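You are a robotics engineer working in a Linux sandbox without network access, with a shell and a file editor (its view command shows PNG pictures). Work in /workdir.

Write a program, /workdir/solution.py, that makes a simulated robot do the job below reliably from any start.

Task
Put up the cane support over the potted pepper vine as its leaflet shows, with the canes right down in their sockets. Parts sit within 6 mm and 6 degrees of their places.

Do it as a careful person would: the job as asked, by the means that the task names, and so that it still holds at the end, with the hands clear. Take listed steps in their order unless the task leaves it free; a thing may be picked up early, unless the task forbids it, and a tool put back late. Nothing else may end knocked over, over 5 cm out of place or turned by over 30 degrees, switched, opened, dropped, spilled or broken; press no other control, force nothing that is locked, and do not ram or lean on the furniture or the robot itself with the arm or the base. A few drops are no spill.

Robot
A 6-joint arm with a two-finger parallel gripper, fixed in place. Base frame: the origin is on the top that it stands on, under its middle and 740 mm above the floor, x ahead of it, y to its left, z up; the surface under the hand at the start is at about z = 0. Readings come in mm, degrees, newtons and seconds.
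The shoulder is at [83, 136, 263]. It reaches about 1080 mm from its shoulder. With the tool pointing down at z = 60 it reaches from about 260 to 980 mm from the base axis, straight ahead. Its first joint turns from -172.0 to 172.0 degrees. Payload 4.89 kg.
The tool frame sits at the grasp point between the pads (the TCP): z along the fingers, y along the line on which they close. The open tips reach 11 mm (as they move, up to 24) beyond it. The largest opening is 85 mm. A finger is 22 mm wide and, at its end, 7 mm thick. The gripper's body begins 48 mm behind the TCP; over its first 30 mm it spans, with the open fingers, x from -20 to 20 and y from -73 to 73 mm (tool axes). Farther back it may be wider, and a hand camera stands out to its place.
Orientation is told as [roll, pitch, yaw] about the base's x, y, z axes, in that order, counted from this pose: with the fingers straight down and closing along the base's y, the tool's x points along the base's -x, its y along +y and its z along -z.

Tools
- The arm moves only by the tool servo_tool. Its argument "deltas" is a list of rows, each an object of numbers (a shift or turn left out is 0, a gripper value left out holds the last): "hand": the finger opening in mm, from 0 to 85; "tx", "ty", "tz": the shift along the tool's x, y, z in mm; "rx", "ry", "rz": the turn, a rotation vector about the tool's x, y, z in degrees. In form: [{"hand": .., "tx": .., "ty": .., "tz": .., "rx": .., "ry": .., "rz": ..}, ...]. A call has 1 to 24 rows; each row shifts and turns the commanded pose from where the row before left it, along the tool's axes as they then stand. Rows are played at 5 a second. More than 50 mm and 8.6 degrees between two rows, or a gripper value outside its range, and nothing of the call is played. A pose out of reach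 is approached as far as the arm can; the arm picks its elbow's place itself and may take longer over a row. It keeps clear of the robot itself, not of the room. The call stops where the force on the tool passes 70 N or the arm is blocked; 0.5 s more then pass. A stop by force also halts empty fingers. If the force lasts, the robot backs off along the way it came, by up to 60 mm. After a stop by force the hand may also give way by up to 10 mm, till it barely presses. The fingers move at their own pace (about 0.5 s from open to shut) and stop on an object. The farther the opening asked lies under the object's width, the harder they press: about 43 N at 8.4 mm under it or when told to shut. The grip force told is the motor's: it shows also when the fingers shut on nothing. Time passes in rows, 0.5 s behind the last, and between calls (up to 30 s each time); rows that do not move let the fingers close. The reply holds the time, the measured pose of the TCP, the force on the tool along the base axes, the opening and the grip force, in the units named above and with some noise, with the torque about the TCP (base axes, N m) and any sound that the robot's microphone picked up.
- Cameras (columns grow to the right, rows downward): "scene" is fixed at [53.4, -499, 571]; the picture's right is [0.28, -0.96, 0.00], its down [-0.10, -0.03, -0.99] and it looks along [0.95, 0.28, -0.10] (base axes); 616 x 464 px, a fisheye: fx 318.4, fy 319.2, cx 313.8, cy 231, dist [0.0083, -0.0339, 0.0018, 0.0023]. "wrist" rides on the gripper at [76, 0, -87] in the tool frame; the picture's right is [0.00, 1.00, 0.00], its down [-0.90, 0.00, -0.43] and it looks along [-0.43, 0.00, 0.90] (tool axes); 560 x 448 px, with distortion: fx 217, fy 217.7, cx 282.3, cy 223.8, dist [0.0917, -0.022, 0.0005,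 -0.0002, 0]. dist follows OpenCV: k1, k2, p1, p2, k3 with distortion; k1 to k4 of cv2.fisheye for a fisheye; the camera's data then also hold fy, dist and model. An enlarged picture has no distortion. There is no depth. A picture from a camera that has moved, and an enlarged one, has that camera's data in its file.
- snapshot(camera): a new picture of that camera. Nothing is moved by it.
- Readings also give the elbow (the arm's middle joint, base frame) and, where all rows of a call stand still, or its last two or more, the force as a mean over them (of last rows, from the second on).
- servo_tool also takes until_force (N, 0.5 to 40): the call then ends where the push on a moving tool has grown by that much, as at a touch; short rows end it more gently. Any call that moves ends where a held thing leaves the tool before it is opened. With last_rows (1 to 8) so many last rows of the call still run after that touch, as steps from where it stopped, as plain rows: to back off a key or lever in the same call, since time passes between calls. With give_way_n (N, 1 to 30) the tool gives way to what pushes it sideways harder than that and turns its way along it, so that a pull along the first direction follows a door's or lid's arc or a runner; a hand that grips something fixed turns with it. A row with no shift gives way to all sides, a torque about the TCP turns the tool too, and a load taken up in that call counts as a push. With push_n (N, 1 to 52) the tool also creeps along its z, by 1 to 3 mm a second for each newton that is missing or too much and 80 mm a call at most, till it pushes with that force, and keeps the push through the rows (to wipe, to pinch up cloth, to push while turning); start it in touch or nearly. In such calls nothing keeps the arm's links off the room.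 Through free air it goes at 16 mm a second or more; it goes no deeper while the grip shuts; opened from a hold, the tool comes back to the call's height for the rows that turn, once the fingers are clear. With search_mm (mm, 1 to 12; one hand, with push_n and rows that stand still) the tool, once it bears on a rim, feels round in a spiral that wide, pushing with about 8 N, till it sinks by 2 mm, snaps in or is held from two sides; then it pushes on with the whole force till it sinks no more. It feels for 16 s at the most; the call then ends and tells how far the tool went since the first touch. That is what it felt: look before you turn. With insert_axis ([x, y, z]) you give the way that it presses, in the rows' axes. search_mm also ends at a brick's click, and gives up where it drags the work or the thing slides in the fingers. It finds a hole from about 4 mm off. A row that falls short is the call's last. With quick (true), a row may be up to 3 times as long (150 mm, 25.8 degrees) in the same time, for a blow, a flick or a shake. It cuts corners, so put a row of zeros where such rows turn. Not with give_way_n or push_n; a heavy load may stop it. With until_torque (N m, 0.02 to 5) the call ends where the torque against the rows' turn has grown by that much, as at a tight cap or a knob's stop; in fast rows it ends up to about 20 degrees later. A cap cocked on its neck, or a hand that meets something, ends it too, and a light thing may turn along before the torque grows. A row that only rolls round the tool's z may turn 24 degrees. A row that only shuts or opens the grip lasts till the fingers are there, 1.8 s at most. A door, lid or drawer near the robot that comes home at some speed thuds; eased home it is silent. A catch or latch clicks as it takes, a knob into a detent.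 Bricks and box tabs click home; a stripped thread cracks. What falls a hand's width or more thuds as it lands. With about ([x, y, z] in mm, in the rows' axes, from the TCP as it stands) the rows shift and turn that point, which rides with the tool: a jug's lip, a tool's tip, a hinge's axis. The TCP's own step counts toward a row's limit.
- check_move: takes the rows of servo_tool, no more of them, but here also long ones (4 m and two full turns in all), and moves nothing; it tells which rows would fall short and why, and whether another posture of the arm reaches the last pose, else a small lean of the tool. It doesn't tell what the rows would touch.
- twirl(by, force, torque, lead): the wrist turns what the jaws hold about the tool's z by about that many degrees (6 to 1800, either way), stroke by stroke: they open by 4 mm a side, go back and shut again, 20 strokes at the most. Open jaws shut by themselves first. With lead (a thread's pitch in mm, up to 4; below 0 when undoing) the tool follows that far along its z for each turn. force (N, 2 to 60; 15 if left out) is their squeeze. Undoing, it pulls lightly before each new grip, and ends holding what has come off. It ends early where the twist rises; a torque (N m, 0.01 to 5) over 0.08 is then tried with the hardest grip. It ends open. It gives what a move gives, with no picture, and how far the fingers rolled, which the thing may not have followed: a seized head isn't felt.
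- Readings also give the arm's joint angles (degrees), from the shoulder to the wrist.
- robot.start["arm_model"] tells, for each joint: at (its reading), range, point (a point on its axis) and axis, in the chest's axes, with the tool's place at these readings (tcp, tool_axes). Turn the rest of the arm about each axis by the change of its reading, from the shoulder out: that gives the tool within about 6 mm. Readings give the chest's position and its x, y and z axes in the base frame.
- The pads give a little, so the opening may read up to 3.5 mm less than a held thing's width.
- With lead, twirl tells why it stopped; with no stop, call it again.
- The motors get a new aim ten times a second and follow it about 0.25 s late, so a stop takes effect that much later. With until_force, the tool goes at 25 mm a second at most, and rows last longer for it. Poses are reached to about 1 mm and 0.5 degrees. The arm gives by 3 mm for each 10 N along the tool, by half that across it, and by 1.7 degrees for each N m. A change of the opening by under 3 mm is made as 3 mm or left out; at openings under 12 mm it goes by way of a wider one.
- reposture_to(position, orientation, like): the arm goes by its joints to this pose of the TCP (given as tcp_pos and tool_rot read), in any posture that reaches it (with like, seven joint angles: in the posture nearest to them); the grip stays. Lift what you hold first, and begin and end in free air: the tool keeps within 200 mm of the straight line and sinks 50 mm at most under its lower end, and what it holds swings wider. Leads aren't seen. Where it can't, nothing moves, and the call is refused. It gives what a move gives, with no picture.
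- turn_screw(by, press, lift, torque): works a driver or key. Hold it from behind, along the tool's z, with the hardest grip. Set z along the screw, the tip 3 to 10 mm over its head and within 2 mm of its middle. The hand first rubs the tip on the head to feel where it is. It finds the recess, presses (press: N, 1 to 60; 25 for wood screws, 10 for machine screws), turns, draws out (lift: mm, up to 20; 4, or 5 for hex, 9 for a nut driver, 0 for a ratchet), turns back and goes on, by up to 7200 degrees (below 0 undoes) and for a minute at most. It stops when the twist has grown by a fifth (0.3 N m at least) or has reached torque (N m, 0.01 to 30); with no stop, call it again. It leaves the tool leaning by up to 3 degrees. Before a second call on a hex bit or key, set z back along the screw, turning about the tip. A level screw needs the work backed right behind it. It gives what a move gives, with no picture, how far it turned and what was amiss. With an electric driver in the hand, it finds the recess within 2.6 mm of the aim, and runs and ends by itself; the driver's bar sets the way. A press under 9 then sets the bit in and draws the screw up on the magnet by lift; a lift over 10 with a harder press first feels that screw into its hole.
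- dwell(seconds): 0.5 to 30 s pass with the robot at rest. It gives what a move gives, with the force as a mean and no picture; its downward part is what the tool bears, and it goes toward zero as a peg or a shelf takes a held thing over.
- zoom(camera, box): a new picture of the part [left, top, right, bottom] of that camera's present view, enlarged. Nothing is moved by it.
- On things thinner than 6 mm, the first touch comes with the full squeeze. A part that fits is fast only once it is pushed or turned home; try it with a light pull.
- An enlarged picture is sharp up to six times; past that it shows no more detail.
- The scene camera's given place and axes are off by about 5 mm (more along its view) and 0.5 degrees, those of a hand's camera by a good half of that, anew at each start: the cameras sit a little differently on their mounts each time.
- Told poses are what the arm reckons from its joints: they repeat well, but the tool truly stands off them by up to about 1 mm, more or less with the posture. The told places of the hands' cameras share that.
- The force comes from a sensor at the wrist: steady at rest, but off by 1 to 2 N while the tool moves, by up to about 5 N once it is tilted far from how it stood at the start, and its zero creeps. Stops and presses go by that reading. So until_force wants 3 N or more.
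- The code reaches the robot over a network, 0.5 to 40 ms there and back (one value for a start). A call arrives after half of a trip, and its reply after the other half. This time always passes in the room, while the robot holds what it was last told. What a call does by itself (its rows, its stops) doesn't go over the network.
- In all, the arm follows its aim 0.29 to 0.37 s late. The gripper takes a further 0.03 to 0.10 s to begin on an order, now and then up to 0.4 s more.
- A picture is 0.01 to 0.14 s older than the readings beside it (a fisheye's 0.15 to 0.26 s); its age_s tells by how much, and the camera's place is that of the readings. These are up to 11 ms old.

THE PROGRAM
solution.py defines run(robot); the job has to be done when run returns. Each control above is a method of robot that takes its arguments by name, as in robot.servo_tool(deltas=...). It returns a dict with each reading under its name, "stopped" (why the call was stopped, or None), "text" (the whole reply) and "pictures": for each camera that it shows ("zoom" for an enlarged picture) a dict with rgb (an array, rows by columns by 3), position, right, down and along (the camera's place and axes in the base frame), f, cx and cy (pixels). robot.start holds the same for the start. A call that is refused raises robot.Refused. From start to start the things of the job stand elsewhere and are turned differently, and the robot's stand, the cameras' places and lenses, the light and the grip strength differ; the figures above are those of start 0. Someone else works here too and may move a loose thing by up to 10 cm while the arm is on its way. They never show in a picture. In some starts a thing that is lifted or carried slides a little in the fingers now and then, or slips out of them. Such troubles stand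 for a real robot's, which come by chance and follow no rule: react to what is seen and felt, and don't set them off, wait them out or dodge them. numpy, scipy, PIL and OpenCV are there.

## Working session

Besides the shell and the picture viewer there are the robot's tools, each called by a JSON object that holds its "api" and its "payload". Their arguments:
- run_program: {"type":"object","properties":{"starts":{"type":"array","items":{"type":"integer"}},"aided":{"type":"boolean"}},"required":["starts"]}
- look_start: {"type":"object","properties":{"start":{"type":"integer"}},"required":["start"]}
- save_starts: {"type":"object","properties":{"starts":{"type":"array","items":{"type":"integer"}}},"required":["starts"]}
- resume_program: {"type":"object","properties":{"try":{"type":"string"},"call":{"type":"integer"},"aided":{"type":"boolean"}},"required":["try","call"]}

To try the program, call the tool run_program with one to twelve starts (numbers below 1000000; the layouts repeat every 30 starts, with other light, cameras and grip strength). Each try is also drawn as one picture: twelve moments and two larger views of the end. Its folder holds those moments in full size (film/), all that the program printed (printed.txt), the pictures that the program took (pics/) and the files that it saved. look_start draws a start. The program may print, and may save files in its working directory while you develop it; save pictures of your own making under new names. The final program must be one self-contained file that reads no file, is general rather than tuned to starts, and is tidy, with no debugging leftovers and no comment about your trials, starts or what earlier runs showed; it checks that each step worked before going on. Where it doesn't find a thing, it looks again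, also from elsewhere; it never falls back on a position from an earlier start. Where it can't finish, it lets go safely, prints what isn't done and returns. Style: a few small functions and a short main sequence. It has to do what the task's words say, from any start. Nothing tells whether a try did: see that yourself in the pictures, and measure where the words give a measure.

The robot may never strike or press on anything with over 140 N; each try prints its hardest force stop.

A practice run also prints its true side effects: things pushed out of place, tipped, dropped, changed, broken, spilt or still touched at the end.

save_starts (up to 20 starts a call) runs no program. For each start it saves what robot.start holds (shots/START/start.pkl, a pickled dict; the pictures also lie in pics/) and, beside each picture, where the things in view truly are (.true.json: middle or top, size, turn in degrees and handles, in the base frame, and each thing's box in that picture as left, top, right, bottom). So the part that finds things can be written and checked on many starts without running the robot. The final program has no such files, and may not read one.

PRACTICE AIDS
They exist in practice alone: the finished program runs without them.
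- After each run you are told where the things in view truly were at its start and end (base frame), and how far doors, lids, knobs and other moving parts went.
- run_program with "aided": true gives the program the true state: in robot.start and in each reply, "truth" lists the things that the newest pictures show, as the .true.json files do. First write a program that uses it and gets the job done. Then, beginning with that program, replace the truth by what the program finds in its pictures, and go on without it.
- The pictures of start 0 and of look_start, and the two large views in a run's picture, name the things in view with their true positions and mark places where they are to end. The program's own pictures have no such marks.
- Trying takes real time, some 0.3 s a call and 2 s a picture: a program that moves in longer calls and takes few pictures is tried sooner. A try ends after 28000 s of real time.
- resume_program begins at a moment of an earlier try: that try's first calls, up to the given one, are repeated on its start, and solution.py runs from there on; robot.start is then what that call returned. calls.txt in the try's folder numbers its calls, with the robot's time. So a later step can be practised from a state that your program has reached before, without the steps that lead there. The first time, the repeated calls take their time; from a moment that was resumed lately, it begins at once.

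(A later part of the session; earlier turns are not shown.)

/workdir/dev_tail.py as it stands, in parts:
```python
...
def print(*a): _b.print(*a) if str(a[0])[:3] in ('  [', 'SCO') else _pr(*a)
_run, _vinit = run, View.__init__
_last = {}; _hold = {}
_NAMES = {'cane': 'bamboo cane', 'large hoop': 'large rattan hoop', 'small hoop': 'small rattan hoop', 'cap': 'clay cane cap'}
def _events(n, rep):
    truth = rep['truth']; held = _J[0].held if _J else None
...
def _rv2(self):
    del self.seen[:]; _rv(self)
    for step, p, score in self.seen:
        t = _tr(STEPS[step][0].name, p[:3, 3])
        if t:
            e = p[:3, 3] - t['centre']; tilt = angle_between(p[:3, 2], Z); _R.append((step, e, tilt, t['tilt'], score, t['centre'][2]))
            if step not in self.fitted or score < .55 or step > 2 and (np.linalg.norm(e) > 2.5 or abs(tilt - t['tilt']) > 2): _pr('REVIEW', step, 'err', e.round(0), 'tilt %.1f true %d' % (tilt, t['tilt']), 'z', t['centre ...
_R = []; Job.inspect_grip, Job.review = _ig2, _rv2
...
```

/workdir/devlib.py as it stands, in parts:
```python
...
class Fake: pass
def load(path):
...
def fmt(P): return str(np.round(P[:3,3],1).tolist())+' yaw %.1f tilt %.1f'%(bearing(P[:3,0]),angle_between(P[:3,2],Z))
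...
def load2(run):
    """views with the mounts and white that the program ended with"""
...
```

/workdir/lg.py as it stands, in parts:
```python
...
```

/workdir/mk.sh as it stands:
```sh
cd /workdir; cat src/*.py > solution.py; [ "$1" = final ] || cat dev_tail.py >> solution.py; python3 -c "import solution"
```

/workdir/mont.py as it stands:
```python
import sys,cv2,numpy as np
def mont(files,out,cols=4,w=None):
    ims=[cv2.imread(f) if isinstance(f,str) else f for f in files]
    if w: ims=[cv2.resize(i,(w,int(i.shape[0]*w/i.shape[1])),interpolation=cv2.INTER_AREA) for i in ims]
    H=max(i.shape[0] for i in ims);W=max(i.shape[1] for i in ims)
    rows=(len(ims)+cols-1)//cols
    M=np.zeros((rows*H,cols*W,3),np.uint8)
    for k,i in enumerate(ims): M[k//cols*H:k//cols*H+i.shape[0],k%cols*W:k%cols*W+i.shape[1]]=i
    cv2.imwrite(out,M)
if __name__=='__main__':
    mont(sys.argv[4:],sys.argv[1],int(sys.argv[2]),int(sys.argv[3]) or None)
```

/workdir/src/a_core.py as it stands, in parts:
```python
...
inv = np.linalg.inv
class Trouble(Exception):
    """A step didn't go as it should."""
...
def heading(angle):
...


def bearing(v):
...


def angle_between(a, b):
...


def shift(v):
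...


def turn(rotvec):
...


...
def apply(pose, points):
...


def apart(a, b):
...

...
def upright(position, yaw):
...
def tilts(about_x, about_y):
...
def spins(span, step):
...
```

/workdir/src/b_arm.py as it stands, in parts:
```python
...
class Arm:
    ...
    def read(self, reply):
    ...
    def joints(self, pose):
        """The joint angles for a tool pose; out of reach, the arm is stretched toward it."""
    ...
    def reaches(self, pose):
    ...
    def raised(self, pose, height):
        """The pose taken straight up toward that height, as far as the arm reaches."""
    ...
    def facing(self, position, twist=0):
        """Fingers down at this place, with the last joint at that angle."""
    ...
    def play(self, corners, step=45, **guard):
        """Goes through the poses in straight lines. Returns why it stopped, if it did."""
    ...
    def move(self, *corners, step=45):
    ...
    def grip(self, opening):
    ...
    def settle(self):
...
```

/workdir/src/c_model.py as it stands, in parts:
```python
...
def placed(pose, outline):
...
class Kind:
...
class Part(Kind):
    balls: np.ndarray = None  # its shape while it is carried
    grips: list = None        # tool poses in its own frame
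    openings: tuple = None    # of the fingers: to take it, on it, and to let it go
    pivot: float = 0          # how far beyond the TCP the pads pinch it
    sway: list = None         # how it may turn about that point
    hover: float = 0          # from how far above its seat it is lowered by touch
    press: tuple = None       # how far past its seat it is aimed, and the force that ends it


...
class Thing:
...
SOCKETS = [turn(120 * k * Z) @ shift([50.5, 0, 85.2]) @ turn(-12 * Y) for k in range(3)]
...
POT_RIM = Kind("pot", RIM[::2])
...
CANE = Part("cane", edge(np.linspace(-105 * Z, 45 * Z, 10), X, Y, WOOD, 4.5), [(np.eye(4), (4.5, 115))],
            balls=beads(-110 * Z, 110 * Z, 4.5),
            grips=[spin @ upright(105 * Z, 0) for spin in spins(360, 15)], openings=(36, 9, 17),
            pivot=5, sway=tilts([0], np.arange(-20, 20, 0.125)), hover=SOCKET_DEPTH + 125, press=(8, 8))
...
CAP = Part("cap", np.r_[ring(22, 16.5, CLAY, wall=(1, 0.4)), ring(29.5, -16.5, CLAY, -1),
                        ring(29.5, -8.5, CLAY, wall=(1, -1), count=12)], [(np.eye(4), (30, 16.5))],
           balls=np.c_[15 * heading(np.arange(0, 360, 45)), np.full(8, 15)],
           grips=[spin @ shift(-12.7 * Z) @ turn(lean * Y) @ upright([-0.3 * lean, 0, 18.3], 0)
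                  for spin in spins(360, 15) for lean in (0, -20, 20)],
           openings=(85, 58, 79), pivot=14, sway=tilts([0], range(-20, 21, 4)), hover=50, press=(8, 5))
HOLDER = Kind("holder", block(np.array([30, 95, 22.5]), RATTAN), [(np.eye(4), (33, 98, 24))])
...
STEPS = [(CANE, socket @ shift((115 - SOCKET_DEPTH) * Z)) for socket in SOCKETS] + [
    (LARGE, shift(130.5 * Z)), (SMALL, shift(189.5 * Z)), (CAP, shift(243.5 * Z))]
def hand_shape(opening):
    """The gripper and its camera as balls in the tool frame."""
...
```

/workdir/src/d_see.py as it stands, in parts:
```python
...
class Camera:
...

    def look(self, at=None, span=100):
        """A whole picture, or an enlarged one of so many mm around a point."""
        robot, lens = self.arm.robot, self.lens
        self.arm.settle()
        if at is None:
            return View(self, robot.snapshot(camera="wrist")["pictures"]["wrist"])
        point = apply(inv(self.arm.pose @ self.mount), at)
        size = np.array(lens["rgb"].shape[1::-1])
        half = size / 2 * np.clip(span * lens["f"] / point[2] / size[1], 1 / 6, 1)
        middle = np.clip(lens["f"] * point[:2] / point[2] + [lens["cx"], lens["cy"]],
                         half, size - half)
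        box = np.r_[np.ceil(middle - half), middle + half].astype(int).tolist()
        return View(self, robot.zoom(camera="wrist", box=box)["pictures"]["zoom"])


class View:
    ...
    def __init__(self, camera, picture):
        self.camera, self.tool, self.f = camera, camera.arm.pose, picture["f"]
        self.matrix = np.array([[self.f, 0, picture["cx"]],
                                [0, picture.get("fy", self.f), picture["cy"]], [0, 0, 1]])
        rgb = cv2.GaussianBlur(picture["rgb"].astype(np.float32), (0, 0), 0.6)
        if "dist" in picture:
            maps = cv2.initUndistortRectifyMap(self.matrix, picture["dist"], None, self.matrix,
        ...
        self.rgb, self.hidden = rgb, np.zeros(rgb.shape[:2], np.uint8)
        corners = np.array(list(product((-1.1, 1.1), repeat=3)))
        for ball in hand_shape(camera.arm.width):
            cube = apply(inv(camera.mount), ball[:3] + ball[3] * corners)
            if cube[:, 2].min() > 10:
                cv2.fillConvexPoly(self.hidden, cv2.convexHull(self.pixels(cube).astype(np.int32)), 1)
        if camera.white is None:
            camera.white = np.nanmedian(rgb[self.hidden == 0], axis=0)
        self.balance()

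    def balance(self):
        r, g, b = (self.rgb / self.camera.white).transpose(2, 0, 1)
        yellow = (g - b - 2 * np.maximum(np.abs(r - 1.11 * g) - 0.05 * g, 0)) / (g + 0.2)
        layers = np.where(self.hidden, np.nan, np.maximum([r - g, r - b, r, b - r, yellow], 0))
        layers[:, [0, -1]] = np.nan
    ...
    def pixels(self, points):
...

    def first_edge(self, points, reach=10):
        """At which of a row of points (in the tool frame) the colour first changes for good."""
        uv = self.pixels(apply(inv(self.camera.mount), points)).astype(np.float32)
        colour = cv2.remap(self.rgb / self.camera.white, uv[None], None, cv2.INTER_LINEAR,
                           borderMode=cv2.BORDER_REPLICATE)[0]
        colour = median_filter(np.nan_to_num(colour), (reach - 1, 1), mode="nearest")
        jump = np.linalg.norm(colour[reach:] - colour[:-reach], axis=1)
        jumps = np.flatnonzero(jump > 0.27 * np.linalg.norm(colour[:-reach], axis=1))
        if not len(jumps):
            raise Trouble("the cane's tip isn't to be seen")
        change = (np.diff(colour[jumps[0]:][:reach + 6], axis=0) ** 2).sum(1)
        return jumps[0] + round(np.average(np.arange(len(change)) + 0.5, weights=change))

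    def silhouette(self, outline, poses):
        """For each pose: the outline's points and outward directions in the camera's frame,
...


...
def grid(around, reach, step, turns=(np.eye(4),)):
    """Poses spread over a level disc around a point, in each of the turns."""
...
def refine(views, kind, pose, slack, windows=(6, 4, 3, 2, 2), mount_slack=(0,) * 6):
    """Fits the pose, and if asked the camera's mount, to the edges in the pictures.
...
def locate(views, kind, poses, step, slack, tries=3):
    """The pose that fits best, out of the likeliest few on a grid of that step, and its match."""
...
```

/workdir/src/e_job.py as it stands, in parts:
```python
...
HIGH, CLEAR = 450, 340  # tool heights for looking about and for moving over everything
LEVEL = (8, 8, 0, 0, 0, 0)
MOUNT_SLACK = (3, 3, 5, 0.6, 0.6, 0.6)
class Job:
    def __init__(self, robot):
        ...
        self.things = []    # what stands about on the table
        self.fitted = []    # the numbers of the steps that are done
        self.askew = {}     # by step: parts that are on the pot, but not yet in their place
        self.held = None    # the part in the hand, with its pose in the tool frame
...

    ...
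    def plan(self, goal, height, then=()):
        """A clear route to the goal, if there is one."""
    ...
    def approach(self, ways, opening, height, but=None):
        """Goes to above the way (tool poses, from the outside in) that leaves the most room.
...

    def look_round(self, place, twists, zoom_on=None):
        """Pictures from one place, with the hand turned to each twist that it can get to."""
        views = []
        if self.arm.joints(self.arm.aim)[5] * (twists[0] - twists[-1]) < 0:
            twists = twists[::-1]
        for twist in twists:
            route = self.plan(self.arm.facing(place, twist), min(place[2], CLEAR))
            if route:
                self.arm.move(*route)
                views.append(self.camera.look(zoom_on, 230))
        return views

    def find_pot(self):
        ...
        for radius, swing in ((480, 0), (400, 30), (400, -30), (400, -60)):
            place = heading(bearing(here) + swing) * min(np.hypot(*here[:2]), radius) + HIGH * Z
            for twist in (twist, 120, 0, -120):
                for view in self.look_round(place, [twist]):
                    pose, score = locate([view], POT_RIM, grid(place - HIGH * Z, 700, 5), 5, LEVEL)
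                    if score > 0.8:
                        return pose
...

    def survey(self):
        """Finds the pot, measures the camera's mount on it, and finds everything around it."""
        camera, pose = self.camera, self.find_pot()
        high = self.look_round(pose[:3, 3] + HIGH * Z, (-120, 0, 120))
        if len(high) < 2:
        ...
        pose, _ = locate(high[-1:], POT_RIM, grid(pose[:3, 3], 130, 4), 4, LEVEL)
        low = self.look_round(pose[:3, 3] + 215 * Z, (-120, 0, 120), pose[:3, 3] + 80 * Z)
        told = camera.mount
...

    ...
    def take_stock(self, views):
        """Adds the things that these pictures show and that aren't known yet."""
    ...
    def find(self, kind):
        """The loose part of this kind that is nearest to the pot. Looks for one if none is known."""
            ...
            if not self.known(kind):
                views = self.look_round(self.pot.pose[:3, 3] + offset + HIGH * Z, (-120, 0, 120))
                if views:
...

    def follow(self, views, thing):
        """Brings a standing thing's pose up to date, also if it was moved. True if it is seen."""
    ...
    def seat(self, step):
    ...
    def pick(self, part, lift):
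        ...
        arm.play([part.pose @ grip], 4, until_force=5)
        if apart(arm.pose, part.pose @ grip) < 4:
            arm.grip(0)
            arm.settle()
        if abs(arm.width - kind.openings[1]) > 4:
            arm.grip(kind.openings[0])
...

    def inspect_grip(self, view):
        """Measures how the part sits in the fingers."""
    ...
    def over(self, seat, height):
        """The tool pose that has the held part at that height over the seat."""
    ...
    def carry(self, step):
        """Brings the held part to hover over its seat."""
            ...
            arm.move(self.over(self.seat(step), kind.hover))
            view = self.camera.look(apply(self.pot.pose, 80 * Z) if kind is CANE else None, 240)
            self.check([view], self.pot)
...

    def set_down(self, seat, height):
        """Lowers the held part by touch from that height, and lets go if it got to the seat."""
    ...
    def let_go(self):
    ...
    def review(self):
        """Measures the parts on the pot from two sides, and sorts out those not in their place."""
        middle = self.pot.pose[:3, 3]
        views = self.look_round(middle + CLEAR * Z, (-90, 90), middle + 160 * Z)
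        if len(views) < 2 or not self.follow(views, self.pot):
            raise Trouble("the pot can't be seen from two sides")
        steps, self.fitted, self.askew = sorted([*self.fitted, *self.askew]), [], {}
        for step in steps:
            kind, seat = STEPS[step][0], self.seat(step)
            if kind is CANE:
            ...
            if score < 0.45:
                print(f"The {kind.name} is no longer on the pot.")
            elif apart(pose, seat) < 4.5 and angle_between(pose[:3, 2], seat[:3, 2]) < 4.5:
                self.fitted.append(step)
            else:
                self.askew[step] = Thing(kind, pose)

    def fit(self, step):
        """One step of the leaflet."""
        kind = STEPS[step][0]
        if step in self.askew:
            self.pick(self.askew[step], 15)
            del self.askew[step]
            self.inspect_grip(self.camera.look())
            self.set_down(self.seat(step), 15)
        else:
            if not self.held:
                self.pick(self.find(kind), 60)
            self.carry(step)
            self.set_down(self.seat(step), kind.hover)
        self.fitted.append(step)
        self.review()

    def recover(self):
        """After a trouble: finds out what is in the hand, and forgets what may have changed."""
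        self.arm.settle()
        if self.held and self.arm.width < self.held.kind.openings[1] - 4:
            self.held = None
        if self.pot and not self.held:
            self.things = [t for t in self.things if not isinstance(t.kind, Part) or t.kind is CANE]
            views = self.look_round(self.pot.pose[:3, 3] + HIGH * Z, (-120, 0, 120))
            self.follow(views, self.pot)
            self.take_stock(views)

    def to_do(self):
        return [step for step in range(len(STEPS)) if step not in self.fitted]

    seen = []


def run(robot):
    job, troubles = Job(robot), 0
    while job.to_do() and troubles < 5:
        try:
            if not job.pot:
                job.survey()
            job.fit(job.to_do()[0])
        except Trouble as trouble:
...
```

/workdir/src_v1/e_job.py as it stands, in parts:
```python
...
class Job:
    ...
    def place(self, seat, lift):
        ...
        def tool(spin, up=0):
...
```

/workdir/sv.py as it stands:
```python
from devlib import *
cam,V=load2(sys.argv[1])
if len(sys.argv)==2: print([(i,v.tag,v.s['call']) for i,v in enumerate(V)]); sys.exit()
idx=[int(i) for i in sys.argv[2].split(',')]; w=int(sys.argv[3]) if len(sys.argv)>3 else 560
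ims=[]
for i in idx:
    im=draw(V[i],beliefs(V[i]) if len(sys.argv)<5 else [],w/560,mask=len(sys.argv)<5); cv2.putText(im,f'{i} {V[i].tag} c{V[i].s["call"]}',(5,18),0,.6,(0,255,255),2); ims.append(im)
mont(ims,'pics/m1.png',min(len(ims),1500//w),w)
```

```bash
cd /workdir && python3 sv.py 036_start151 | cut -c1-900; python3 lg.py 036_start151 bamboo 112 145
```

```text
[(0, 'start', 0), (1, 'look_round', 4), (2, 'look_round', 8), (3, 'look_round', 12), (4, 'look_round', 16), (5, 'look_round', 20), (6, 'look_round', 24), (7, 'look_round', 28), (8, 'look_round', 32), (9, 'get_ready', 37), (10, 'get_ready', 40), (11, 'carry', 49), (12, 'carry', 52), (13, 'look_round', 63), (14, 'look_round', 68), (15, 'get_ready', 73), (16, 'get_ready', 76), (17, 'carry', 85), (18, 'carry', 88), (19, 'look_round', 99), (20, 'look_round', 104), (21, 'get_ready', 109), (22, 'get_ready', 112), (23, 'carry', 122), (24, 'carry', 125), (25, 'carry', 134), (26, 'carry', 137), (27, 'look_round', 148), (28, 'look_round', 153), (29, 'get_ready', 158), (30, 'get_ready', 161), (31, 'carry', 170), (32, 'carry', 173), (33, 'look_round', 184), (34, 'look_round', 189), (35, 'get_ready', 194), (36, 'get_ready', 197), (37, 'carry', 206), (38, 'carry', 209), (39, 'look_round', 219), (40, 'l
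113 162.7 [ 608 -123  265] lean 1 w 36.4 F [ 0.1 -0.2 -0.1] [([2.0, 0.5, 144.7], 120.0, 0)]
114 165.6 [ 608 -124  225] lean 1 w 36.4 F [-0.4  0.2 -0.1] [([1.8, -0.1, 105.3], 120.0, 0)]
115 166.9 [ 608 -124  225] lean 1 w 8.8 F [-0.2 -0.2  0.1] [([1.8, 0.0, 105.3], 120.0, 0)]
116 167.9 [ 608 -124  225] lean 1 w 8.8 F [-0.3 -0.2 -0.1] [([1.8, 0.0, 105.3], 120.0, 0)]
117 169.4 [ 608 -124  285] lean 1 w 8.8 F [ 0.4 -0.3 -0.5] [([2.1, 0.1, 105.1], 180.0, 0)]
119 175.2 [ 469 -228  518] lean 6 w 8.8 F [ 1.  -0.4  0.1] [([1.0, -0.2, 106.0], 413.0, 6)]
120 179.9 [ 328 -267  503] lean 12 w 8.8 F [0.2 0.9 0.3] [([1.4, -0.4, 105.9], 400.0, 12)]
121 180.9 [ 328 -267  503] lean 12 w 8.8 F [0.2 0.9 0.3] [([1.3, -0.4, 105.9], 400.0, 12)]
123 182.1 [ 327 -265  423] lean 11 w 8.8 F [0.9 0.9 0.4] [([2.2, -0.5, 106.6], 319.0, 12)]
124 183.1 [ 327 -265  423] lean 11 w 8.8 F [0.9 0.4 0.3] [([2.2, -0.8, 106.4], 319.0, 12)]
126 184.2 [ 328 -264  422] lean 11 w 8.8 F [-0.6  0.8 -0.3] [([2.0, -0.5, 105.9], 319.0, 12)]
127 189.7 [ 329 -282  331] lean 11 w 8.8 F [0.6 1.  0.1] [([2.0, -0.3, 105.8], 228.0, 12)]
128 192.3 [ 329 -289  301] lean 12 w 8.8 F [-0.3  0.2  0.8] [([0.5, -0.4, 106.7], 197.0, 11)]
129 194.8 [ 327 -264  423] lean 11 w 8.8 F [ 0.2  0.9 -0.7] [([-0.2, -0.2, 106.7], 318.0, 11)]
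130 195.8 [ 327 -264  423] lean 11 w 8.8 F [ 0.3  0.9 -0.3] [([0.7, -0.6, 106.8], 318.0, 11)]
132 197.5 [ 327 -264  505] lean 12 w 8.8 F [ 0.   0.7 -0.7] [([0.7, -0.3, 107.2], 400.0, 11)]
133 198.5 [ 327 -264  505] lean 12 w 8.8 F [-0.3  1.  -0.8] [([0.7, -0.3, 107.2], 400.0, 11)]
135 199.8 [ 327 -264  424] lean 11 w 8.8 F [0.2 0.8 0.3] [([0.7, -0.5, 106.7], 320.0, 11)]
136 200.8 [ 327 -264  424] lean 11 w 8.8 F [0.3 0.9 0.2] [([1.0, -0.8, 106.6], 320.0, 11)]
138 201.9 [ 327 -264  424] lean 12 w 8.8 F [ 0.1  1.4 -0.5] [([0.9, -0.9, 106.5], 320.0, 11)]
139 207.4 [ 328 -283  332] lean 12 w 8.8 F [-0.4  0.7  0.1] [([0.8, -0.4, 106.5], 228.0, 11)]
140 212.8 [ 329 -300  247] lean 12 w 8.8 F [-0.2  0.2  1.6] [([1.6, -1.0, 107.3], 142.0, 12)]
141 213.9 [ 328 -300  247] lean 12 w 17.6 F [-0.6  0.4 -0.9] [([1.9, -1.9, 107.4], 142.0, 12)]
142 215.4 [ 329 -290  295] lean 12 w 17.6 F [-0.4  0.7 -0.8] [([2.1, -0.8, 156.8], 142.0, 12)]
143 216.2 [ 329 -290  340] lean 12 w 17.6 F [-0.6  1.6 -0.3] [([-6.3, 3.3, 200.7], 142.0, 12)]
144 217.5 [ 328 -290  340] lean 12 w 84.8 F [ 0.1  1.5 -0.5] [([-6.1, 2.4, 200.6], 142.0, 12)]
```

```bash
cd /workdir && python3 sv.py 036_start151 24,26 750; python3 - <<'E'
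from devlib import *
np.set_printoptions(precision=2,suppress=True)
cam,V=load2('036_start151')
for i in (23,24,25,26):
    v=V[i]; s=v.s
    own=shift(-5*Z)@s['grasp']; poses=shift(5*Z)@CANE.sway
    tips=poses@own@[-4.5,0,-115,1]; k=v.first_edge(tips[:,:3])
    p=refine([v],Kind('c',placed(own,CANE.outline)),v.tool@poses[k],(0,.5,0,1,0,0))
    h=inv(v.tool)@p@own
    print(i,'centre',h[:3,3],'tip',apply(h,-115*Z),'tip base',apply(v.tool@h,-115*Z),'pot',fmt(s['things'][0][1]))
print([t['centre'] for t in v.truth if 'pot' in t['name']], s['things'][0][1]@SOCKETS[2])
E
```

```text
23 centre [  1.31  -0.34 104.99] tip [  2.81  -0.51 219.98] tip base [ 329.61 -314.8   288.66] pot [328.3, -286.3, 0.0] yaw 31.3 tilt 0.0
24 centre [  1.09  -0.01 104.99] tip [  2.35   0.42 219.99] tip base [ 326.28 -310.18  207.58] pot [328.3, -286.1, 0.0] yaw 31.4 tilt 0.0
25 centre [  1.77  -0.45 106.25] tip [  3.77  -0.76 221.23] tip base [ 328.   -311.77  288.88] pot [327.8, -285.4, 0.0] yaw 31.2 tilt 0.0
26 centre [  0.66  -0.02 106.26] tip [  1.42   0.27 221.26] tip base [ 329.4  -308.14  207.45] pot [327.8, -286.1, 0.0] yaw 31.4 tilt 0.0
[[329.0, -287.0, 84.0]] [[   0.02    1.     -0.01  329.09]
 [  -0.98    0.02    0.21 -336.55]
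 [   0.21    0.      0.98   85.2 ]
 [   0.      0.      0.      1.  ]]
```

View /workdir/pics/m1.png

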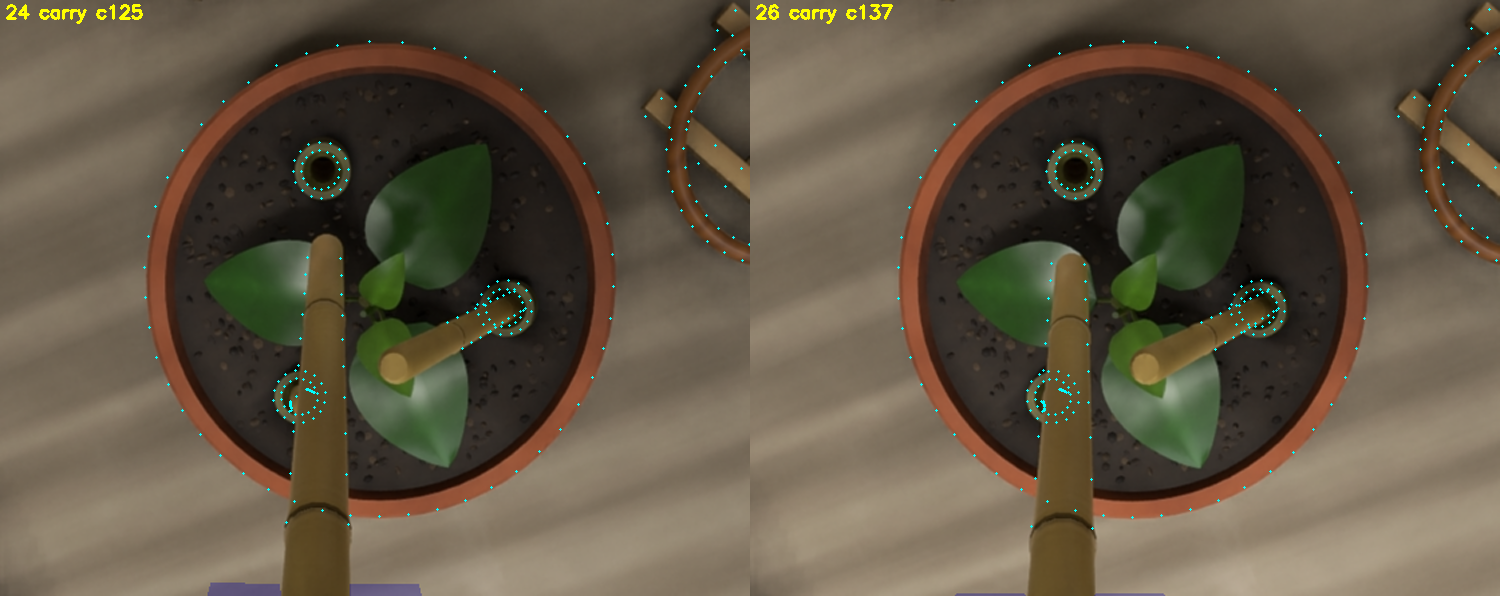

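```bash
cd /workdir && cp -r src src_v2 && python3 - <<'E'
import re
def sub(f,a,b):
    s=open(f).read(); assert s.count(a)==1,(f,a,s.count(a)); open(f,'w').write(s.replace(a,b))
m,d,j='src/c_model.py','src/d_see.py','src/e_job.py'
sub(m,"sway=tilts([0], range(-20, 21, 4)), hover=50","sway=[shift([x, 0, z]) for x, z in product(range(-12, 13, 3), range(0, 10, 3))], hover=50")
sub(m,"how it may turn about that point","how it may turn about that point, or slide")
sub(d,'''        corners = np.array(list(product((-1.1, 1.1), repeat=3)))
        for ball in hand_shape(camera.arm.width):
            cube = apply(inv(camera.mount), ball[:3] + ball[3] * corners)
            if cube[:, 2].min() > 10:
                cv2.fillConvexPoly(self.hidden, cv2.convexHull(self.pixels(cube).astype(np.int32)), 1)
        if camera.white is None:
            camera.white = np.nanmedian(rgb[self.hidden == 0], axis=0)
        self.balance()
''','''        corners = np.array(list(product((-1.1, 1.1), repeat=3)))
        for ball in hand_shape(camera.arm.width):
            self.blank(apply(self.tool, ball[:3] + ball[3] * corners))
        if camera.white is None:
            camera.white = np.nanmedian(rgb[self.hidden == 0], axis=0)
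        self.balance()

    def blank(self, points):
        """Marks what lies behind the hull of these points as hidden."""
        points = apply(inv(self.tool @ self.camera.mount), points)
        if points[:, 2].min() > 10:
            cv2.fillConvexPoly(self.hidden, cv2.convexHull(self.pixels(points).astype(np.int32)), 1)
''')
sub(j,'''    def look_round(self, place, twists, zoom_on=None):
        """Pictures from one place, with the hand turned to each twist that it can get to."""
        views = []
        if self.arm.joints(self.arm.aim)[5] * (twists[0] - twists[-1]) < 0:
            twists = twists[::-1]
        for twist in twists:
            route = self.plan(self.arm.facing(place, twist), min(place[2], CLEAR))
            if route:
                self.arm.move(*route)
                views.append(self.camera.look(zoom_on, 230))
        return views
''','''    def look_round(self, spot, away, twists=(-120, 0, 120), lean=0, span=None):
        """Pictures of a spot with the fingers pointing at it from so far away, one for each twist
        that the hand can get to. They are enlarged to the span, if one is given."""
        arm, views = self.arm, []
        for twist in sorted(twists, reverse=bool(arm.joints(arm.aim)[5] > 0)):
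            goal = arm.facing(spot, twist) @ turn(-lean * Y) @ shift(-away * Z)
            route = arm.reaches(goal) and self.plan(goal, min(goal[2, 3], CLEAR))
            if route:
                arm.move(*route)
                views.append(self.camera.look(spot, span))
        return views
''')
sub(d,'''    def look(self, at=None, span=100):''','''    def look(self, at=None, span=None):''')
sub(d,"        if at is None:","        if span is None:")
sub(j,'''            place = heading(bearing(here) + swing) * min(np.hypot(*here[:2]), radius) + HIGH * Z
            for twist in (twist, 120, 0, -120):
                for view in self.look_round(place, [twist]):
                    pose, score = locate([view], POT_RIM, grid(place - HIGH * Z, 700, 5), 5, LEVEL)
''','''            spot = heading(bearing(here) + swing) * min(np.hypot(*here[:2]), radius)
            for twist in (twist, 120, 0, -120):
                for view in self.look_round(spot, HIGH, [twist]):
                    pose, score = locate([view], POT_RIM, grid(spot, 700, 5), 5, LEVEL)
''')
sub(j,"high = self.look_round(pose[:3, 3] + HIGH * Z, (-120, 0, 120))","high = self.look_round(pose[:3, 3], HIGH)")
sub(j,"low = self.look_round(pose[:3, 3] + 215 * Z, (-120, 0, 120), pose[:3, 3] + 80 * Z)","low = self.look_round(apply(pose, 80 * Z), 135, span=230)")
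sub(j,"views = self.look_round(self.pot.pose[:3, 3] + offset + HIGH * Z, (-120, 0, 120))","views = self.look_round(self.pot.pose[:3, 3] + offset, HIGH)")
sub(j,"views = self.look_round(self.pot.pose[:3, 3] + HIGH * Z, (-120, 0, 120))","views = self.look_round(self.pot.pose[:3, 3], HIGH)")
sub(j,"self.camera.look(apply(self.pot.pose, 80 * Z) if kind is CANE else None, 240)","self.camera.look(apply(self.pot.pose, 80 * Z), 240 if kind is CANE else None)")
sub(j,'''        if apart(arm.pose, part.pose @ grip) < 4:
            arm.grip(0)
            arm.settle()
''','''        if self.follow([self.camera.look()], part) and apart(arm.pose, part.pose @ grip) < 4:
            arm.grip(max(kind.openings[1] - 10, 0))
            arm.settle()
''')
sub(j,'''        """Measures the parts on the pot from two sides, and sorts out those not in their place."""
        middle = self.pot.pose[:3, 3]
        views = self.look_round(middle + CLEAR * Z, (-90, 90), middle + 160 * Z)
        if len(views) < 2 or not self.follow(views, self.pot):
            raise Trouble("the pot can't be seen from two sides")
        steps, self.fitted, self.askew = sorted([*self.fitted, *self.askew]), [], {}
        for step in steps:
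''','''        """Measures the parts on the pot from all round, and sorts out those not in their place."""
        views = []
        for lean in (25, 0):
            if len(views) < 2:
                views += self.look_round(apply(self.pot.pose, 150 * Z), 200, lean=lean, span=260)
        if len(views) < 2 or not self.follow(views, self.pot):
            raise Trouble("the pot can't be seen from two sides")
        steps, self.fitted, self.askew = [*self.fitted, *self.askew], [], {}
        for step in sorted(steps, reverse=True):
''')
sub(j,'''                print(f"The {kind.name} is no longer on the pot.")
            elif apart(pose, seat) < 4.5 and angle_between(pose[:3, 2], seat[:3, 2]) < 4.5:
                self.fitted.append(step)
            else:
                self.askew[step] = Thing(kind, pose)
''','''                print(f"The {kind.name} is no longer on the pot.")
                continue
            if apart(pose, seat) < 4.5 and angle_between(pose[:3, 2], seat[:3, 2]) < 4.5:
                self.fitted.append(step)
            else:
                self.askew[step] = Thing(kind, pose)
            for view in views * (kind is CAP):
                view.blank(apply(pose, 1.08 * CAP.outline[:, 0]))
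                view.balance()
''')
E
cat > t9.py <<'E'
from devlib import *
import json
for st in range(30):
    S=pickle.load(open(f'shots/{st}/start.pkl','rb')); r=Fake(); r.start=S; S.setdefault('stopped',None)
    job=Job(r); arm=job.arm; arm.allows=lambda c:True
    T={}
    for f in glob.glob(f'shots/{st}/pics/*.true.json'):
        for t in json.load(open(f))['things']: T[t['name']]=t
    if 'pepper vine pot' not in T: print(st,'no pot',list(T)); continue
    c=np.array(T['pepper vine pot']['centre'])*[1,1,0]; out=[]
    arm.aim=arm.facing(c+340*Z,0)
    for tw in (-120,-90,0,90,120):
        g=arm.facing(c+150*Z,tw)@turn(-25*Y)@shift(-200*Z)
        out.append(int(bool(arm.reaches(g) and job.plan(g,331))))
    print(st,int(np.hypot(*c[:2])),int(arm.joints(arm.aim)[0]),out,end=' | ')
E
python3 t9.py; sh mk.sh
```

```text
0 586 -55 [1, 1, 1, 1, 1] | 1 436 -66 [1, 1, 1, 1, 1] | 2 521 -57 [1, 1, 1, 1, 1] | 3 546 -60 [1, 1, 1, 1, 1] | 4 575 -54 [1, 1, 1, 1, 1] | 5 524 -48 [1, 1, 1, 1, 1] | 6 533 -36 [1, 1, 1, 1, 1] | 7 599 -25 [1, 1, 1, 1, 1] | 8 516 -65 [1, 1, 1, 1, 1] | 9 573 -76 [1, 1, 1, 1, 1] | 10 545 -50 [1, 1, 1, 1, 1] | 11 595 -71 [1, 1, 1, 1, 1] | 12 581 -53 [1, 1, 1, 1, 1] | 13 535 -50 [1, 1, 1, 1, 1] | 14 508 -64 [1, 1, 1, 1, 1] | 15 549 -50 [1, 1, 1, 1, 1] | 16 514 -57 [1, 1, 1, 1, 1] | 17 560 -51 [1, 1, 1, 1, 1] | 18 553 -60 [1, 1, 1, 1, 1] | 19 565 -77 [1, 1, 1, 1, 1] | 20 491 -63 [1, 1, 1, 1, 1] | 21 580 -75 [1, 1, 1, 1, 1] | 22 498 -64 [1, 1, 1, 1, 1] | 23 419 -52 [1, 1, 1, 1, 1] | 24 588 -74 [1, 1, 1, 1, 1] | 25 550 -60 [1, 1, 1, 1, 1] | 26 550 -60 [1, 1, 1, 1, 1] | 27 532 -46 [1, 1, 1, 1, 1] | 28 548 -59 [1, 1, 1, 1, 1] | 29 539 -48 [1, 1, 1, 1, 1] | 
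```

```bash
cd /workdir && cat > ed.py <<'E'
m,d,j,b,a='src/c_model.py','src/d_see.py','src/e_job.py','src/b_arm.py','src/a_core.py'
def sub(f,x,y):
    s=open(f).read(); assert s.count(x)==1,(f,x,s.count(x)); open(f,'w').write(s.replace(x,y))
def span(f,x,y,new):
    """replace from the start of x up to (not including) y"""
    s=open(f).read(); assert s.count(x)==1,(f,x,s.count(x)); i=s.index(x); k=s.index(y,i+len(x)) if y else len(s); open(f,'w').write(s[:i]+new+s[k:])
E
python3 - <<'E'
from ed import *
sub(j,'''        self.fitted = []    # the numbers of the steps that are done
''','''        self.begun = 0      # how many steps have been begun
        self.fitted = []    # the numbers of the steps that are done
''')
sub(j,'''        steps, self.fitted, self.askew = [*self.fitted, *self.askew], [], {}
        for step in sorted(steps, reverse=True):
''','''        self.fitted, self.askew = [], {}
        for step in reversed(range(self.begun)):
''')
sub(j,'''                print(f"The {kind.name} is no longer on the pot.")
''','')
span(j,'    def fit(self, step):',None,'''    def fit(self, step):
        """One step of the leaflet."""
        kind, self.begun = STEPS[step][0], max(self.begun, step + 1)
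        if step in self.askew:
            self.pick(self.askew[step], 15)
            del self.askew[step]
            self.inspect_grip(self.camera.look())
            self.set_down(self.seat(step), 15)
        else:
            if not self.held:
                self.pick(self.find(kind), 60)
            self.carry(step)
            self.set_down(self.seat(step), kind.hover)
        self.fitted.append(step)
        self.review()
        if min(self.to_do(), default=len(STEPS)) <= step:
            raise Trouble(f"the {STEPS[self.to_do()[0]][0].name} isn't seen in its place")

    def to_do(self):
        return [step for step in range(len(STEPS)) if step not in self.fitted]

    def get_bearings(self):
        """Finds out what is in the hand, on the pot and on the table."""
        self.arm.settle()
        if self.held and self.arm.width < self.held.kind.openings[1] - 4:
            self.held = None
        if not self.pot:
            self.survey()
        elif not self.held:
            self.arm.move(self.arm.raised(self.arm.aim, CLEAR))
            self.arm.grip(85)
            views = self.look_round(self.pot.pose[:3, 3], HIGH)
            if not views or not self.follow(views, self.pot):
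                raise Trouble("the pot isn't to be seen")
            self.review()
            self.things = [t for t in self.things if not isinstance(t.kind, Part) and t.kind is not HOLDER]
            self.take_stock(views)

    def put_down(self, pose):
        """Sets the held part down by touch, so that it stands or lies in this pose."""
        arm, kind = self.arm, self.held.kind
        tools = [pose @ spin @ inv(self.held.pose) for spin in spins(360, 15)]
        self.approach([[shift(60 * Z) @ tool, tool] for tool in tools], kind.openings[2],
                      CLEAR + 165 * (kind is CANE))
        arm.move(self.over(pose, 60))
        arm.play([self.over(pose, -2)], 4, until_force=5)
        self.let_go()

    def withdraw(self):
        """Gives back what is still in the hand, and takes the hand well clear."""
        if self.held:
            self.put_down(self.origin)
        self.arm.move(self.arm.raised(self.arm.aim, HIGH))

    seen = []


def run(robot):
    job = Job(robot)
    for _ in range(ATTEMPTS):
        try:
            job.get_bearings()
            while job.to_do():
                job.fit(job.to_do()[0])
            break
        except (Trouble, robot.Refused) as trouble:
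            print(f"Trouble: {trouble}.")
    try:
        job.withdraw()
    except (Trouble, robot.Refused) as trouble:
        print(f"The hand isn't clear: {trouble}.")
    left = [STEPS[step][0].name for step in job.to_do()]
    print(f"Not in place: {', '.join(left)}." if left else "The cane support is up.")
''')
sub(j,"LEVEL = (8","ATTEMPTS = 8\nLEVEL = (8")
sub('dev_tail.py',"if step not in self.fitted or score < .55 or step > 2","if step not in self.fitted or score < .55 or step > 2")
E
sh mk.sh
```

```text
(no output)
```

{"api": "run_program", "payload": {"starts": [200], "aided": true}}

```text
start 200: the program ran to its end; ended at 194 s after 143 calls; force stops 0; side effects: none; picture: runs/037_start200/film.png
truly, at the start (base frame, mm): pepper vine pot middle [372.0, -321.0, 84.0], turned -172.0 degrees; bamboo cane middle [698.0, -220.0, 120.0], turned -179.0 degrees; bamboo cane middle [699.0, -285.0, 120.0], turned -179.0 degrees; bamboo cane middle [701.0, -350.0, 120.0], turned -179.0 degrees; large rattan hoop middle [167.0, -369.0, 16.0], turned 175.0 degrees; small rattan hoop middle [585.0, -344.0, 16.0], turned 178.0 degrees; clay cane cap middle [521.0, -147.0, 17.0], turned 32.0 degrees; large hoop rest middle [167.0, -369.0, 6.0], turned 175.0 degrees; small hoop rest middle [585.0, -344.0, 6.0], turned 178.0 degrees; cane holder middle [700.0, -285.0, 23.0], turned -179.0 degrees
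truly, at the end (base frame, mm): pepper vine pot middle [372.0, -321.0, 84.0], turned -172.0 degrees; bamboo cane middle [698.0, -220.0, 120.0], turned -179.0 degrees; bamboo cane middle [401.0, -298.0, 142.0], turned -25.0 degrees; bamboo cane middle [750.0, -347.0, 43.0], turned 74.0 degrees; large rattan hoop middle [167.0, -369.0, 16.0], turned 175.0 degrees; small rattan hoop middle [580.0, -342.0, 16.0], turned 177.0 degrees; clay cane cap middle [521.0, -147.0, 17.0], turned 32.0 degrees; cane holder middle [700.0, -285.0, 23.0], turned -179.0 degrees; small hoop rest middle [585.0, -344.0, 6.0], turned 178.0 degrees
  [29] slots [1.  0.9 0.5]
  [88] INHAND cane [  0.  -0. 105.] -> [  4.   1. 106.] z 180.0 tilt 0 w 8.8
  [95] GRIPFIT cane err [-37.   0.  -7.] tilt err 0 match 0.18
  [99] Trouble: the cane didn't come to rest in its place (-7 mm).
  [104] Trouble: the cane's tip isn't to be seen.
  [109] Trouble: the cane's tip isn't to be seen.
  [114] Trouble: the cane's tip isn't to be seen.
  [119] Trouble: the cane's tip isn't to be seen.
  [124] Trouble: the cane's tip isn't to be seen.
  [129] Trouble: the cane's tip isn't to be seen.
  [134] Trouble: the cane's tip isn't to be seen.
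  [139] EVENT small rattan hoop [ 585. -344.   16.] -> [ 580. -342.   16.] yaw 178.0 177.0 tilt 0
  [143] Not in place: cane, cane, large hoop, small hoop, cap.
SCORE 1 ['bamboo r341 z120 t0', 'bamboo r379 z43 t110', 'large  r211 z16 t0', 'small  r209 z16 t0', 'clay c r229 z17 t0']
```

```bash
cd /workdir && python3 lg.py 037 bamboo 82 101; python3 sv.py 037 | cut -c1-700
```

```text
82 122.6 [ 701 -346  265] lean 0 w 35.6 F [0.  0.2 0.3] [([4.0, 1.0, 145.0], 120.0, 0)]
83 125.5 [ 702 -346  226] lean 0 w 35.6 F [-0.3 -0.3  0.7] [([3.8, 1.4, 105.8], 120.0, 0)]
84 126.5 [ 702 -346  226] lean 0 w 35.6 F [-0.3 -0.1  1. ] [([3.8, 1.3, 106.0], 120.0, 0)]
86 127.6 [ 702 -346  226] lean 0 w 8.8 F [-0.2 -0.3  1. ] [([4.1, 0.3, 106.1], 120.0, 0)]
87 128.6 [ 702 -346  226] lean 0 w 8.8 F [-0.4 -0.2  1.4] [([4.1, 0.3, 106.1], 120.0, 0)]
88 130.1 [ 701 -346  286] lean 0 w 8.8 F [ 0.   0.  -0.2] [([4.1, 0.8, 106.0], 180.0, 0)]
90 135.2 [ 391 -327  504] lean 12 w 8.8 F [0.6 0.1 0.6] [([3.1, -0.8, 105.8], 401.0, 12)]
91 136.2 [ 391 -327  504] lean 12 w 8.8 F [0.3 0.2 0.6] [([3.3, -0.6, 105.7], 401.0, 12)]
93 137.6 [ 392 -328  423] lean 11 w 8.8 F [0.7 0.1 0.9] [([3.0, -0.9, 105.9], 319.0, 11)]
94 138.6 [ 392 -328  423] lean 11 w 8.8 F [ 0.7 -0.2  0.9] [([3.1, -0.9, 106.0], 319.0, 11)]
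96 140.1 [ 394 -327  422] lean 31 w 8.8 F [1.  0.2 0.9] [([3.0, -0.8, 106.0], 333.0, 32)]
97 145.5 [ 374 -319  330] lean 31 w 8.8 F [ 0.9 -0.1  1. ] [([3.0, -0.4, 105.8], 241.0, 32)]
98 150.9 [ 356 -311  238] lean 31 w 8.8 F [0.8 0.2 1. ] [([3.8, -0.8, 105.6], 150.0, 32)]
99 154.2 [ 392 -326  424] lean 31 w 8.8 F [0.8 0.4 0.4] [([2.8, -0.5, 105.9], 335.0, 32)]
100 155.2 [ 392 -326  424] lean 31 w 8.8 F [0.4 0.4 0.4] [([3.6, -0.4, 106.2], 335.0, 32)]
[(0, 'start', 0), (1, 'look_round', 5), (2, 'look_round', 9), (3, 'look_round', 13), (4, 'look_round', 17), (5, 'look_round', 21), (6, 'look_round', 25), (7, 'look_round', 29), (8, 'get_ready', 34), (9, 'get_ready', 37), (10, 'pick', 41), (11, 'carry', 49), (12, 'carry', 52), (13, 'look_round', 63), (14, 'look_round', 68), (15, 'look_round', 73), (16, 'get_ready', 78), (17, 'get_ready', 81), (18, 'pick', 85), (19, 'carry', 92), (20, 'carry', 95), (21, 'carry', 104), (22, 'carry', 109), (23, 'carry', 114), (24, 'carry', 119), (25, 'carry', 124), (26, 'carry', 129), (27, 'carry', 134)]
```

View /workdir/runs/037_start200/film.png

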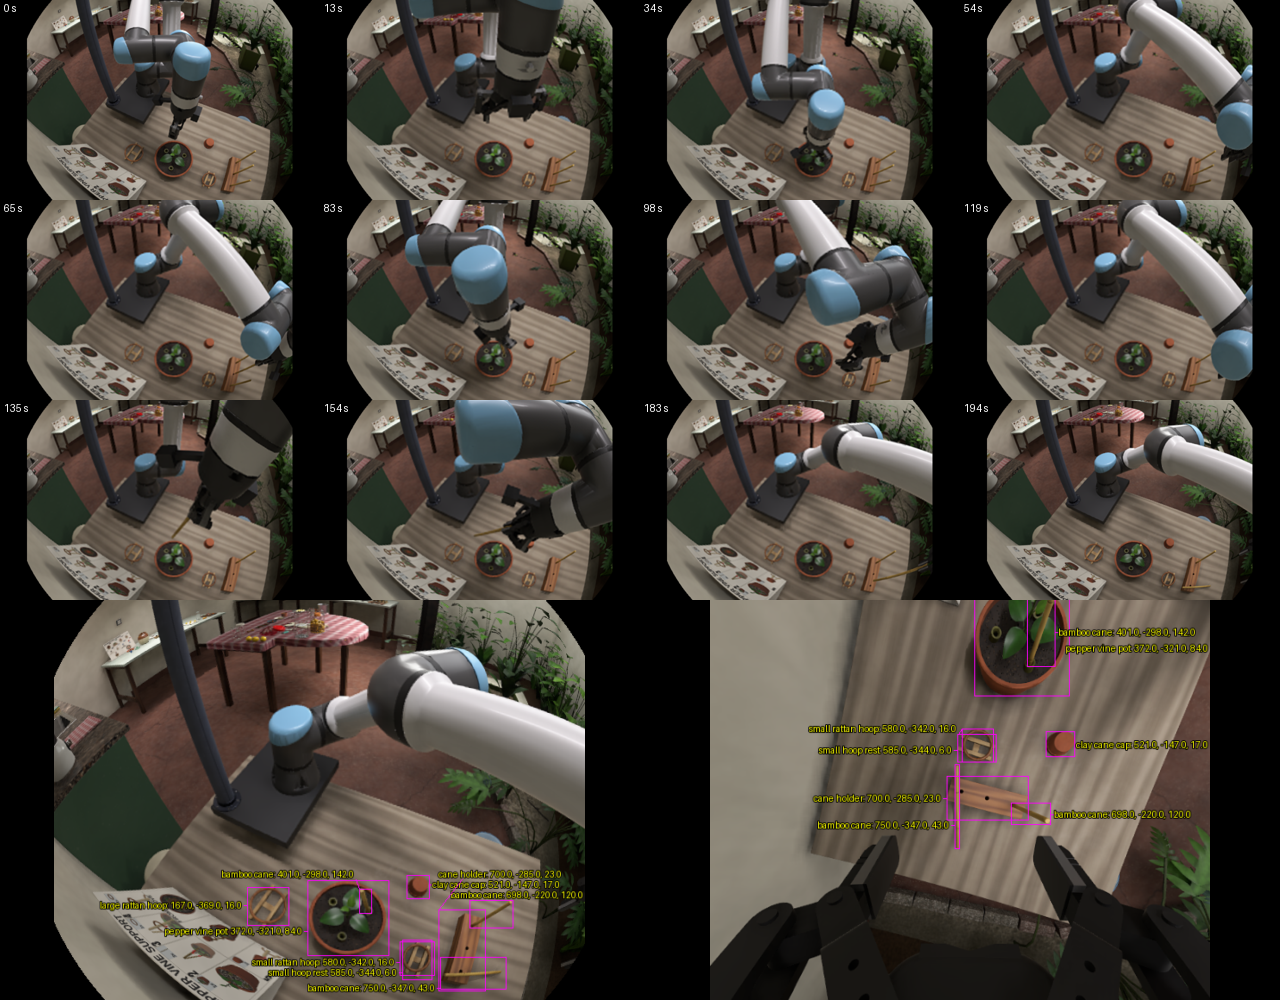

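```bash
cd /workdir && python3 sv.py 037 17,18,19,20,21,14 500
```

```text
(no output)
```

View /workdir/pics/m1.png

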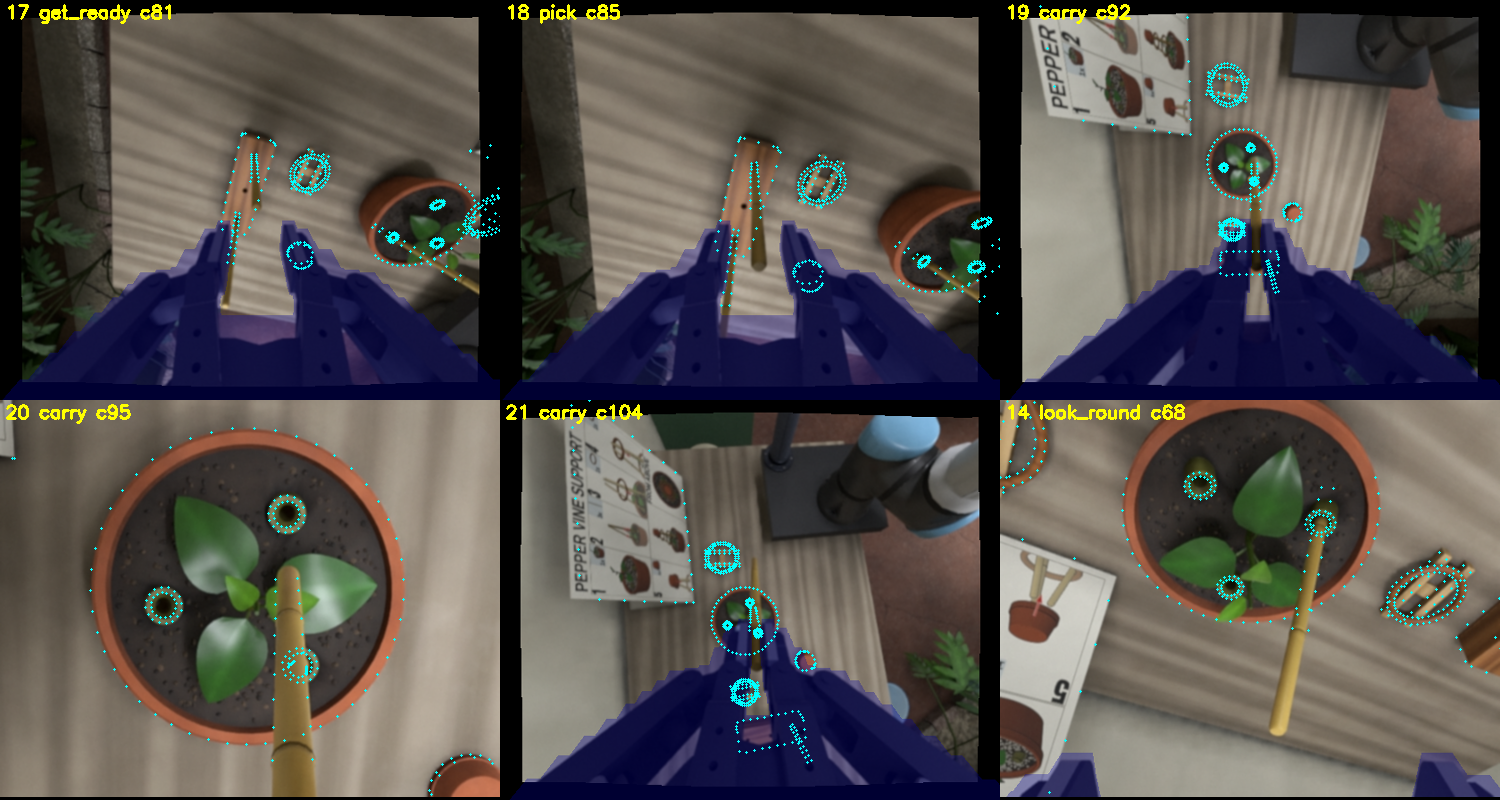

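```bash
cd /workdir && python3 - <<'E'
from ed import *
span(d,'    def first_edge(','    def silhouette(','''    def first_edge(self, points, reach=10):
        """At which of a row of points (in the tool frame) the colour first changes for good."""
        uv = self.pixels(apply(inv(self.camera.mount), points)).astype(np.float32)
        colour = cv2.remap(self.rgb / self.camera.white, uv[None], None, cv2.INTER_LINEAR,
                           borderValue=(np.nan,) * 3)[0]
        shown = np.flatnonzero(np.isfinite(colour).all(1))
        colour = median_filter(colour[shown], (2 * reach + 1, 1), mode="mirror")
        jump = np.linalg.norm(colour[reach:] - colour[:-reach], axis=1)
        jumps = np.flatnonzero(jump > 0.27 * np.linalg.norm(colour[:-reach], axis=1))
        if len(jumps):
            change = (np.diff(colour[jumps[0]:][:reach + 6], axis=0) ** 2).sum(1)
            return shown[jumps[0] + round(np.average(np.arange(len(change)) + 0.5, weights=change))]

''')
E
cat > t10.py <<'E'
from devlib import *
import os
np.set_printoptions(precision=2,suppress=True,linewidth=170)
runs=sys.argv[1:] or ['023','024','026']+['027_start%d'%k for k in (151,156,159,174,176,179)]+['035','036_start151','036_start174','037']
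own=shift(-5*Z)@inv(upright(105*Z,0)); poses=shift(5*Z)@CANE.sway; tips=(poses@own@[-4.5,0,-115,1])[:,:3]
E=[]
for r in runs:
    cam,V=load2(r)
    for i,v in enumerate(V):
        if v.s.get('held') and v.s['held'][0]=='cane' and v.tag in('place','carry'):
            c=min((apply(inv(v.tool),t['centre']) for t in v.truth if 'bamboo' in t['name']),key=lambda p:np.linalg.norm(p-[0,0,105]),default=None)
            if c is None or np.linalg.norm(c-[0,0,105])>15 or v.tool[2,3]<330: continue
            k=v.first_edge(tips)
            if k is None: print(r,i,'none',end='; '); continue
            p=refine([v],Kind('c',placed(own,CANE.outline)),v.tool@poses[k],(0,.5,0,1,0,0))
            e=apply(inv(v.tool)@p@own,-115*Z)[:2]-c[:2]
            if abs(e).max()>4: print(r,i,e,end='; ')
            E.append((*e,v.f>300))
E=np.array(E)
for z in (0,1): print('\nzoom',z,(E[:,2]==z).sum(),np.percentile(E[E[:,2]==z,:2],[0,10,50,90,100],axis=0).T)
E
python3 t10.py
```

```text
024 19 [8.66 1.37]; 026 17 [5.79 1.02]; 027_start151 18 [5.46 1.48]; 027_start176 17 [ 4.6  -0.85]; 027_start179 17 [6.   1.01]; 035 34 [ 5.27 -1.81]; 036_start174 22 [ 5.29 -0.65]; 037 21 none; 037 22 none; 037 23 none; 037 24 none; 037 25 none; 037 26 none; 037 27 none; 
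zoom 0 76 [[-2.47 -1.04 -0.05  3.7   8.66]
 [-1.81 -1.44 -0.32  1.1   1.48]]

zoom 1 45 [[-2.07 -1.34 -0.06  1.7   2.73]
 [-0.56 -0.26  0.42  1.1   1.45]]
```

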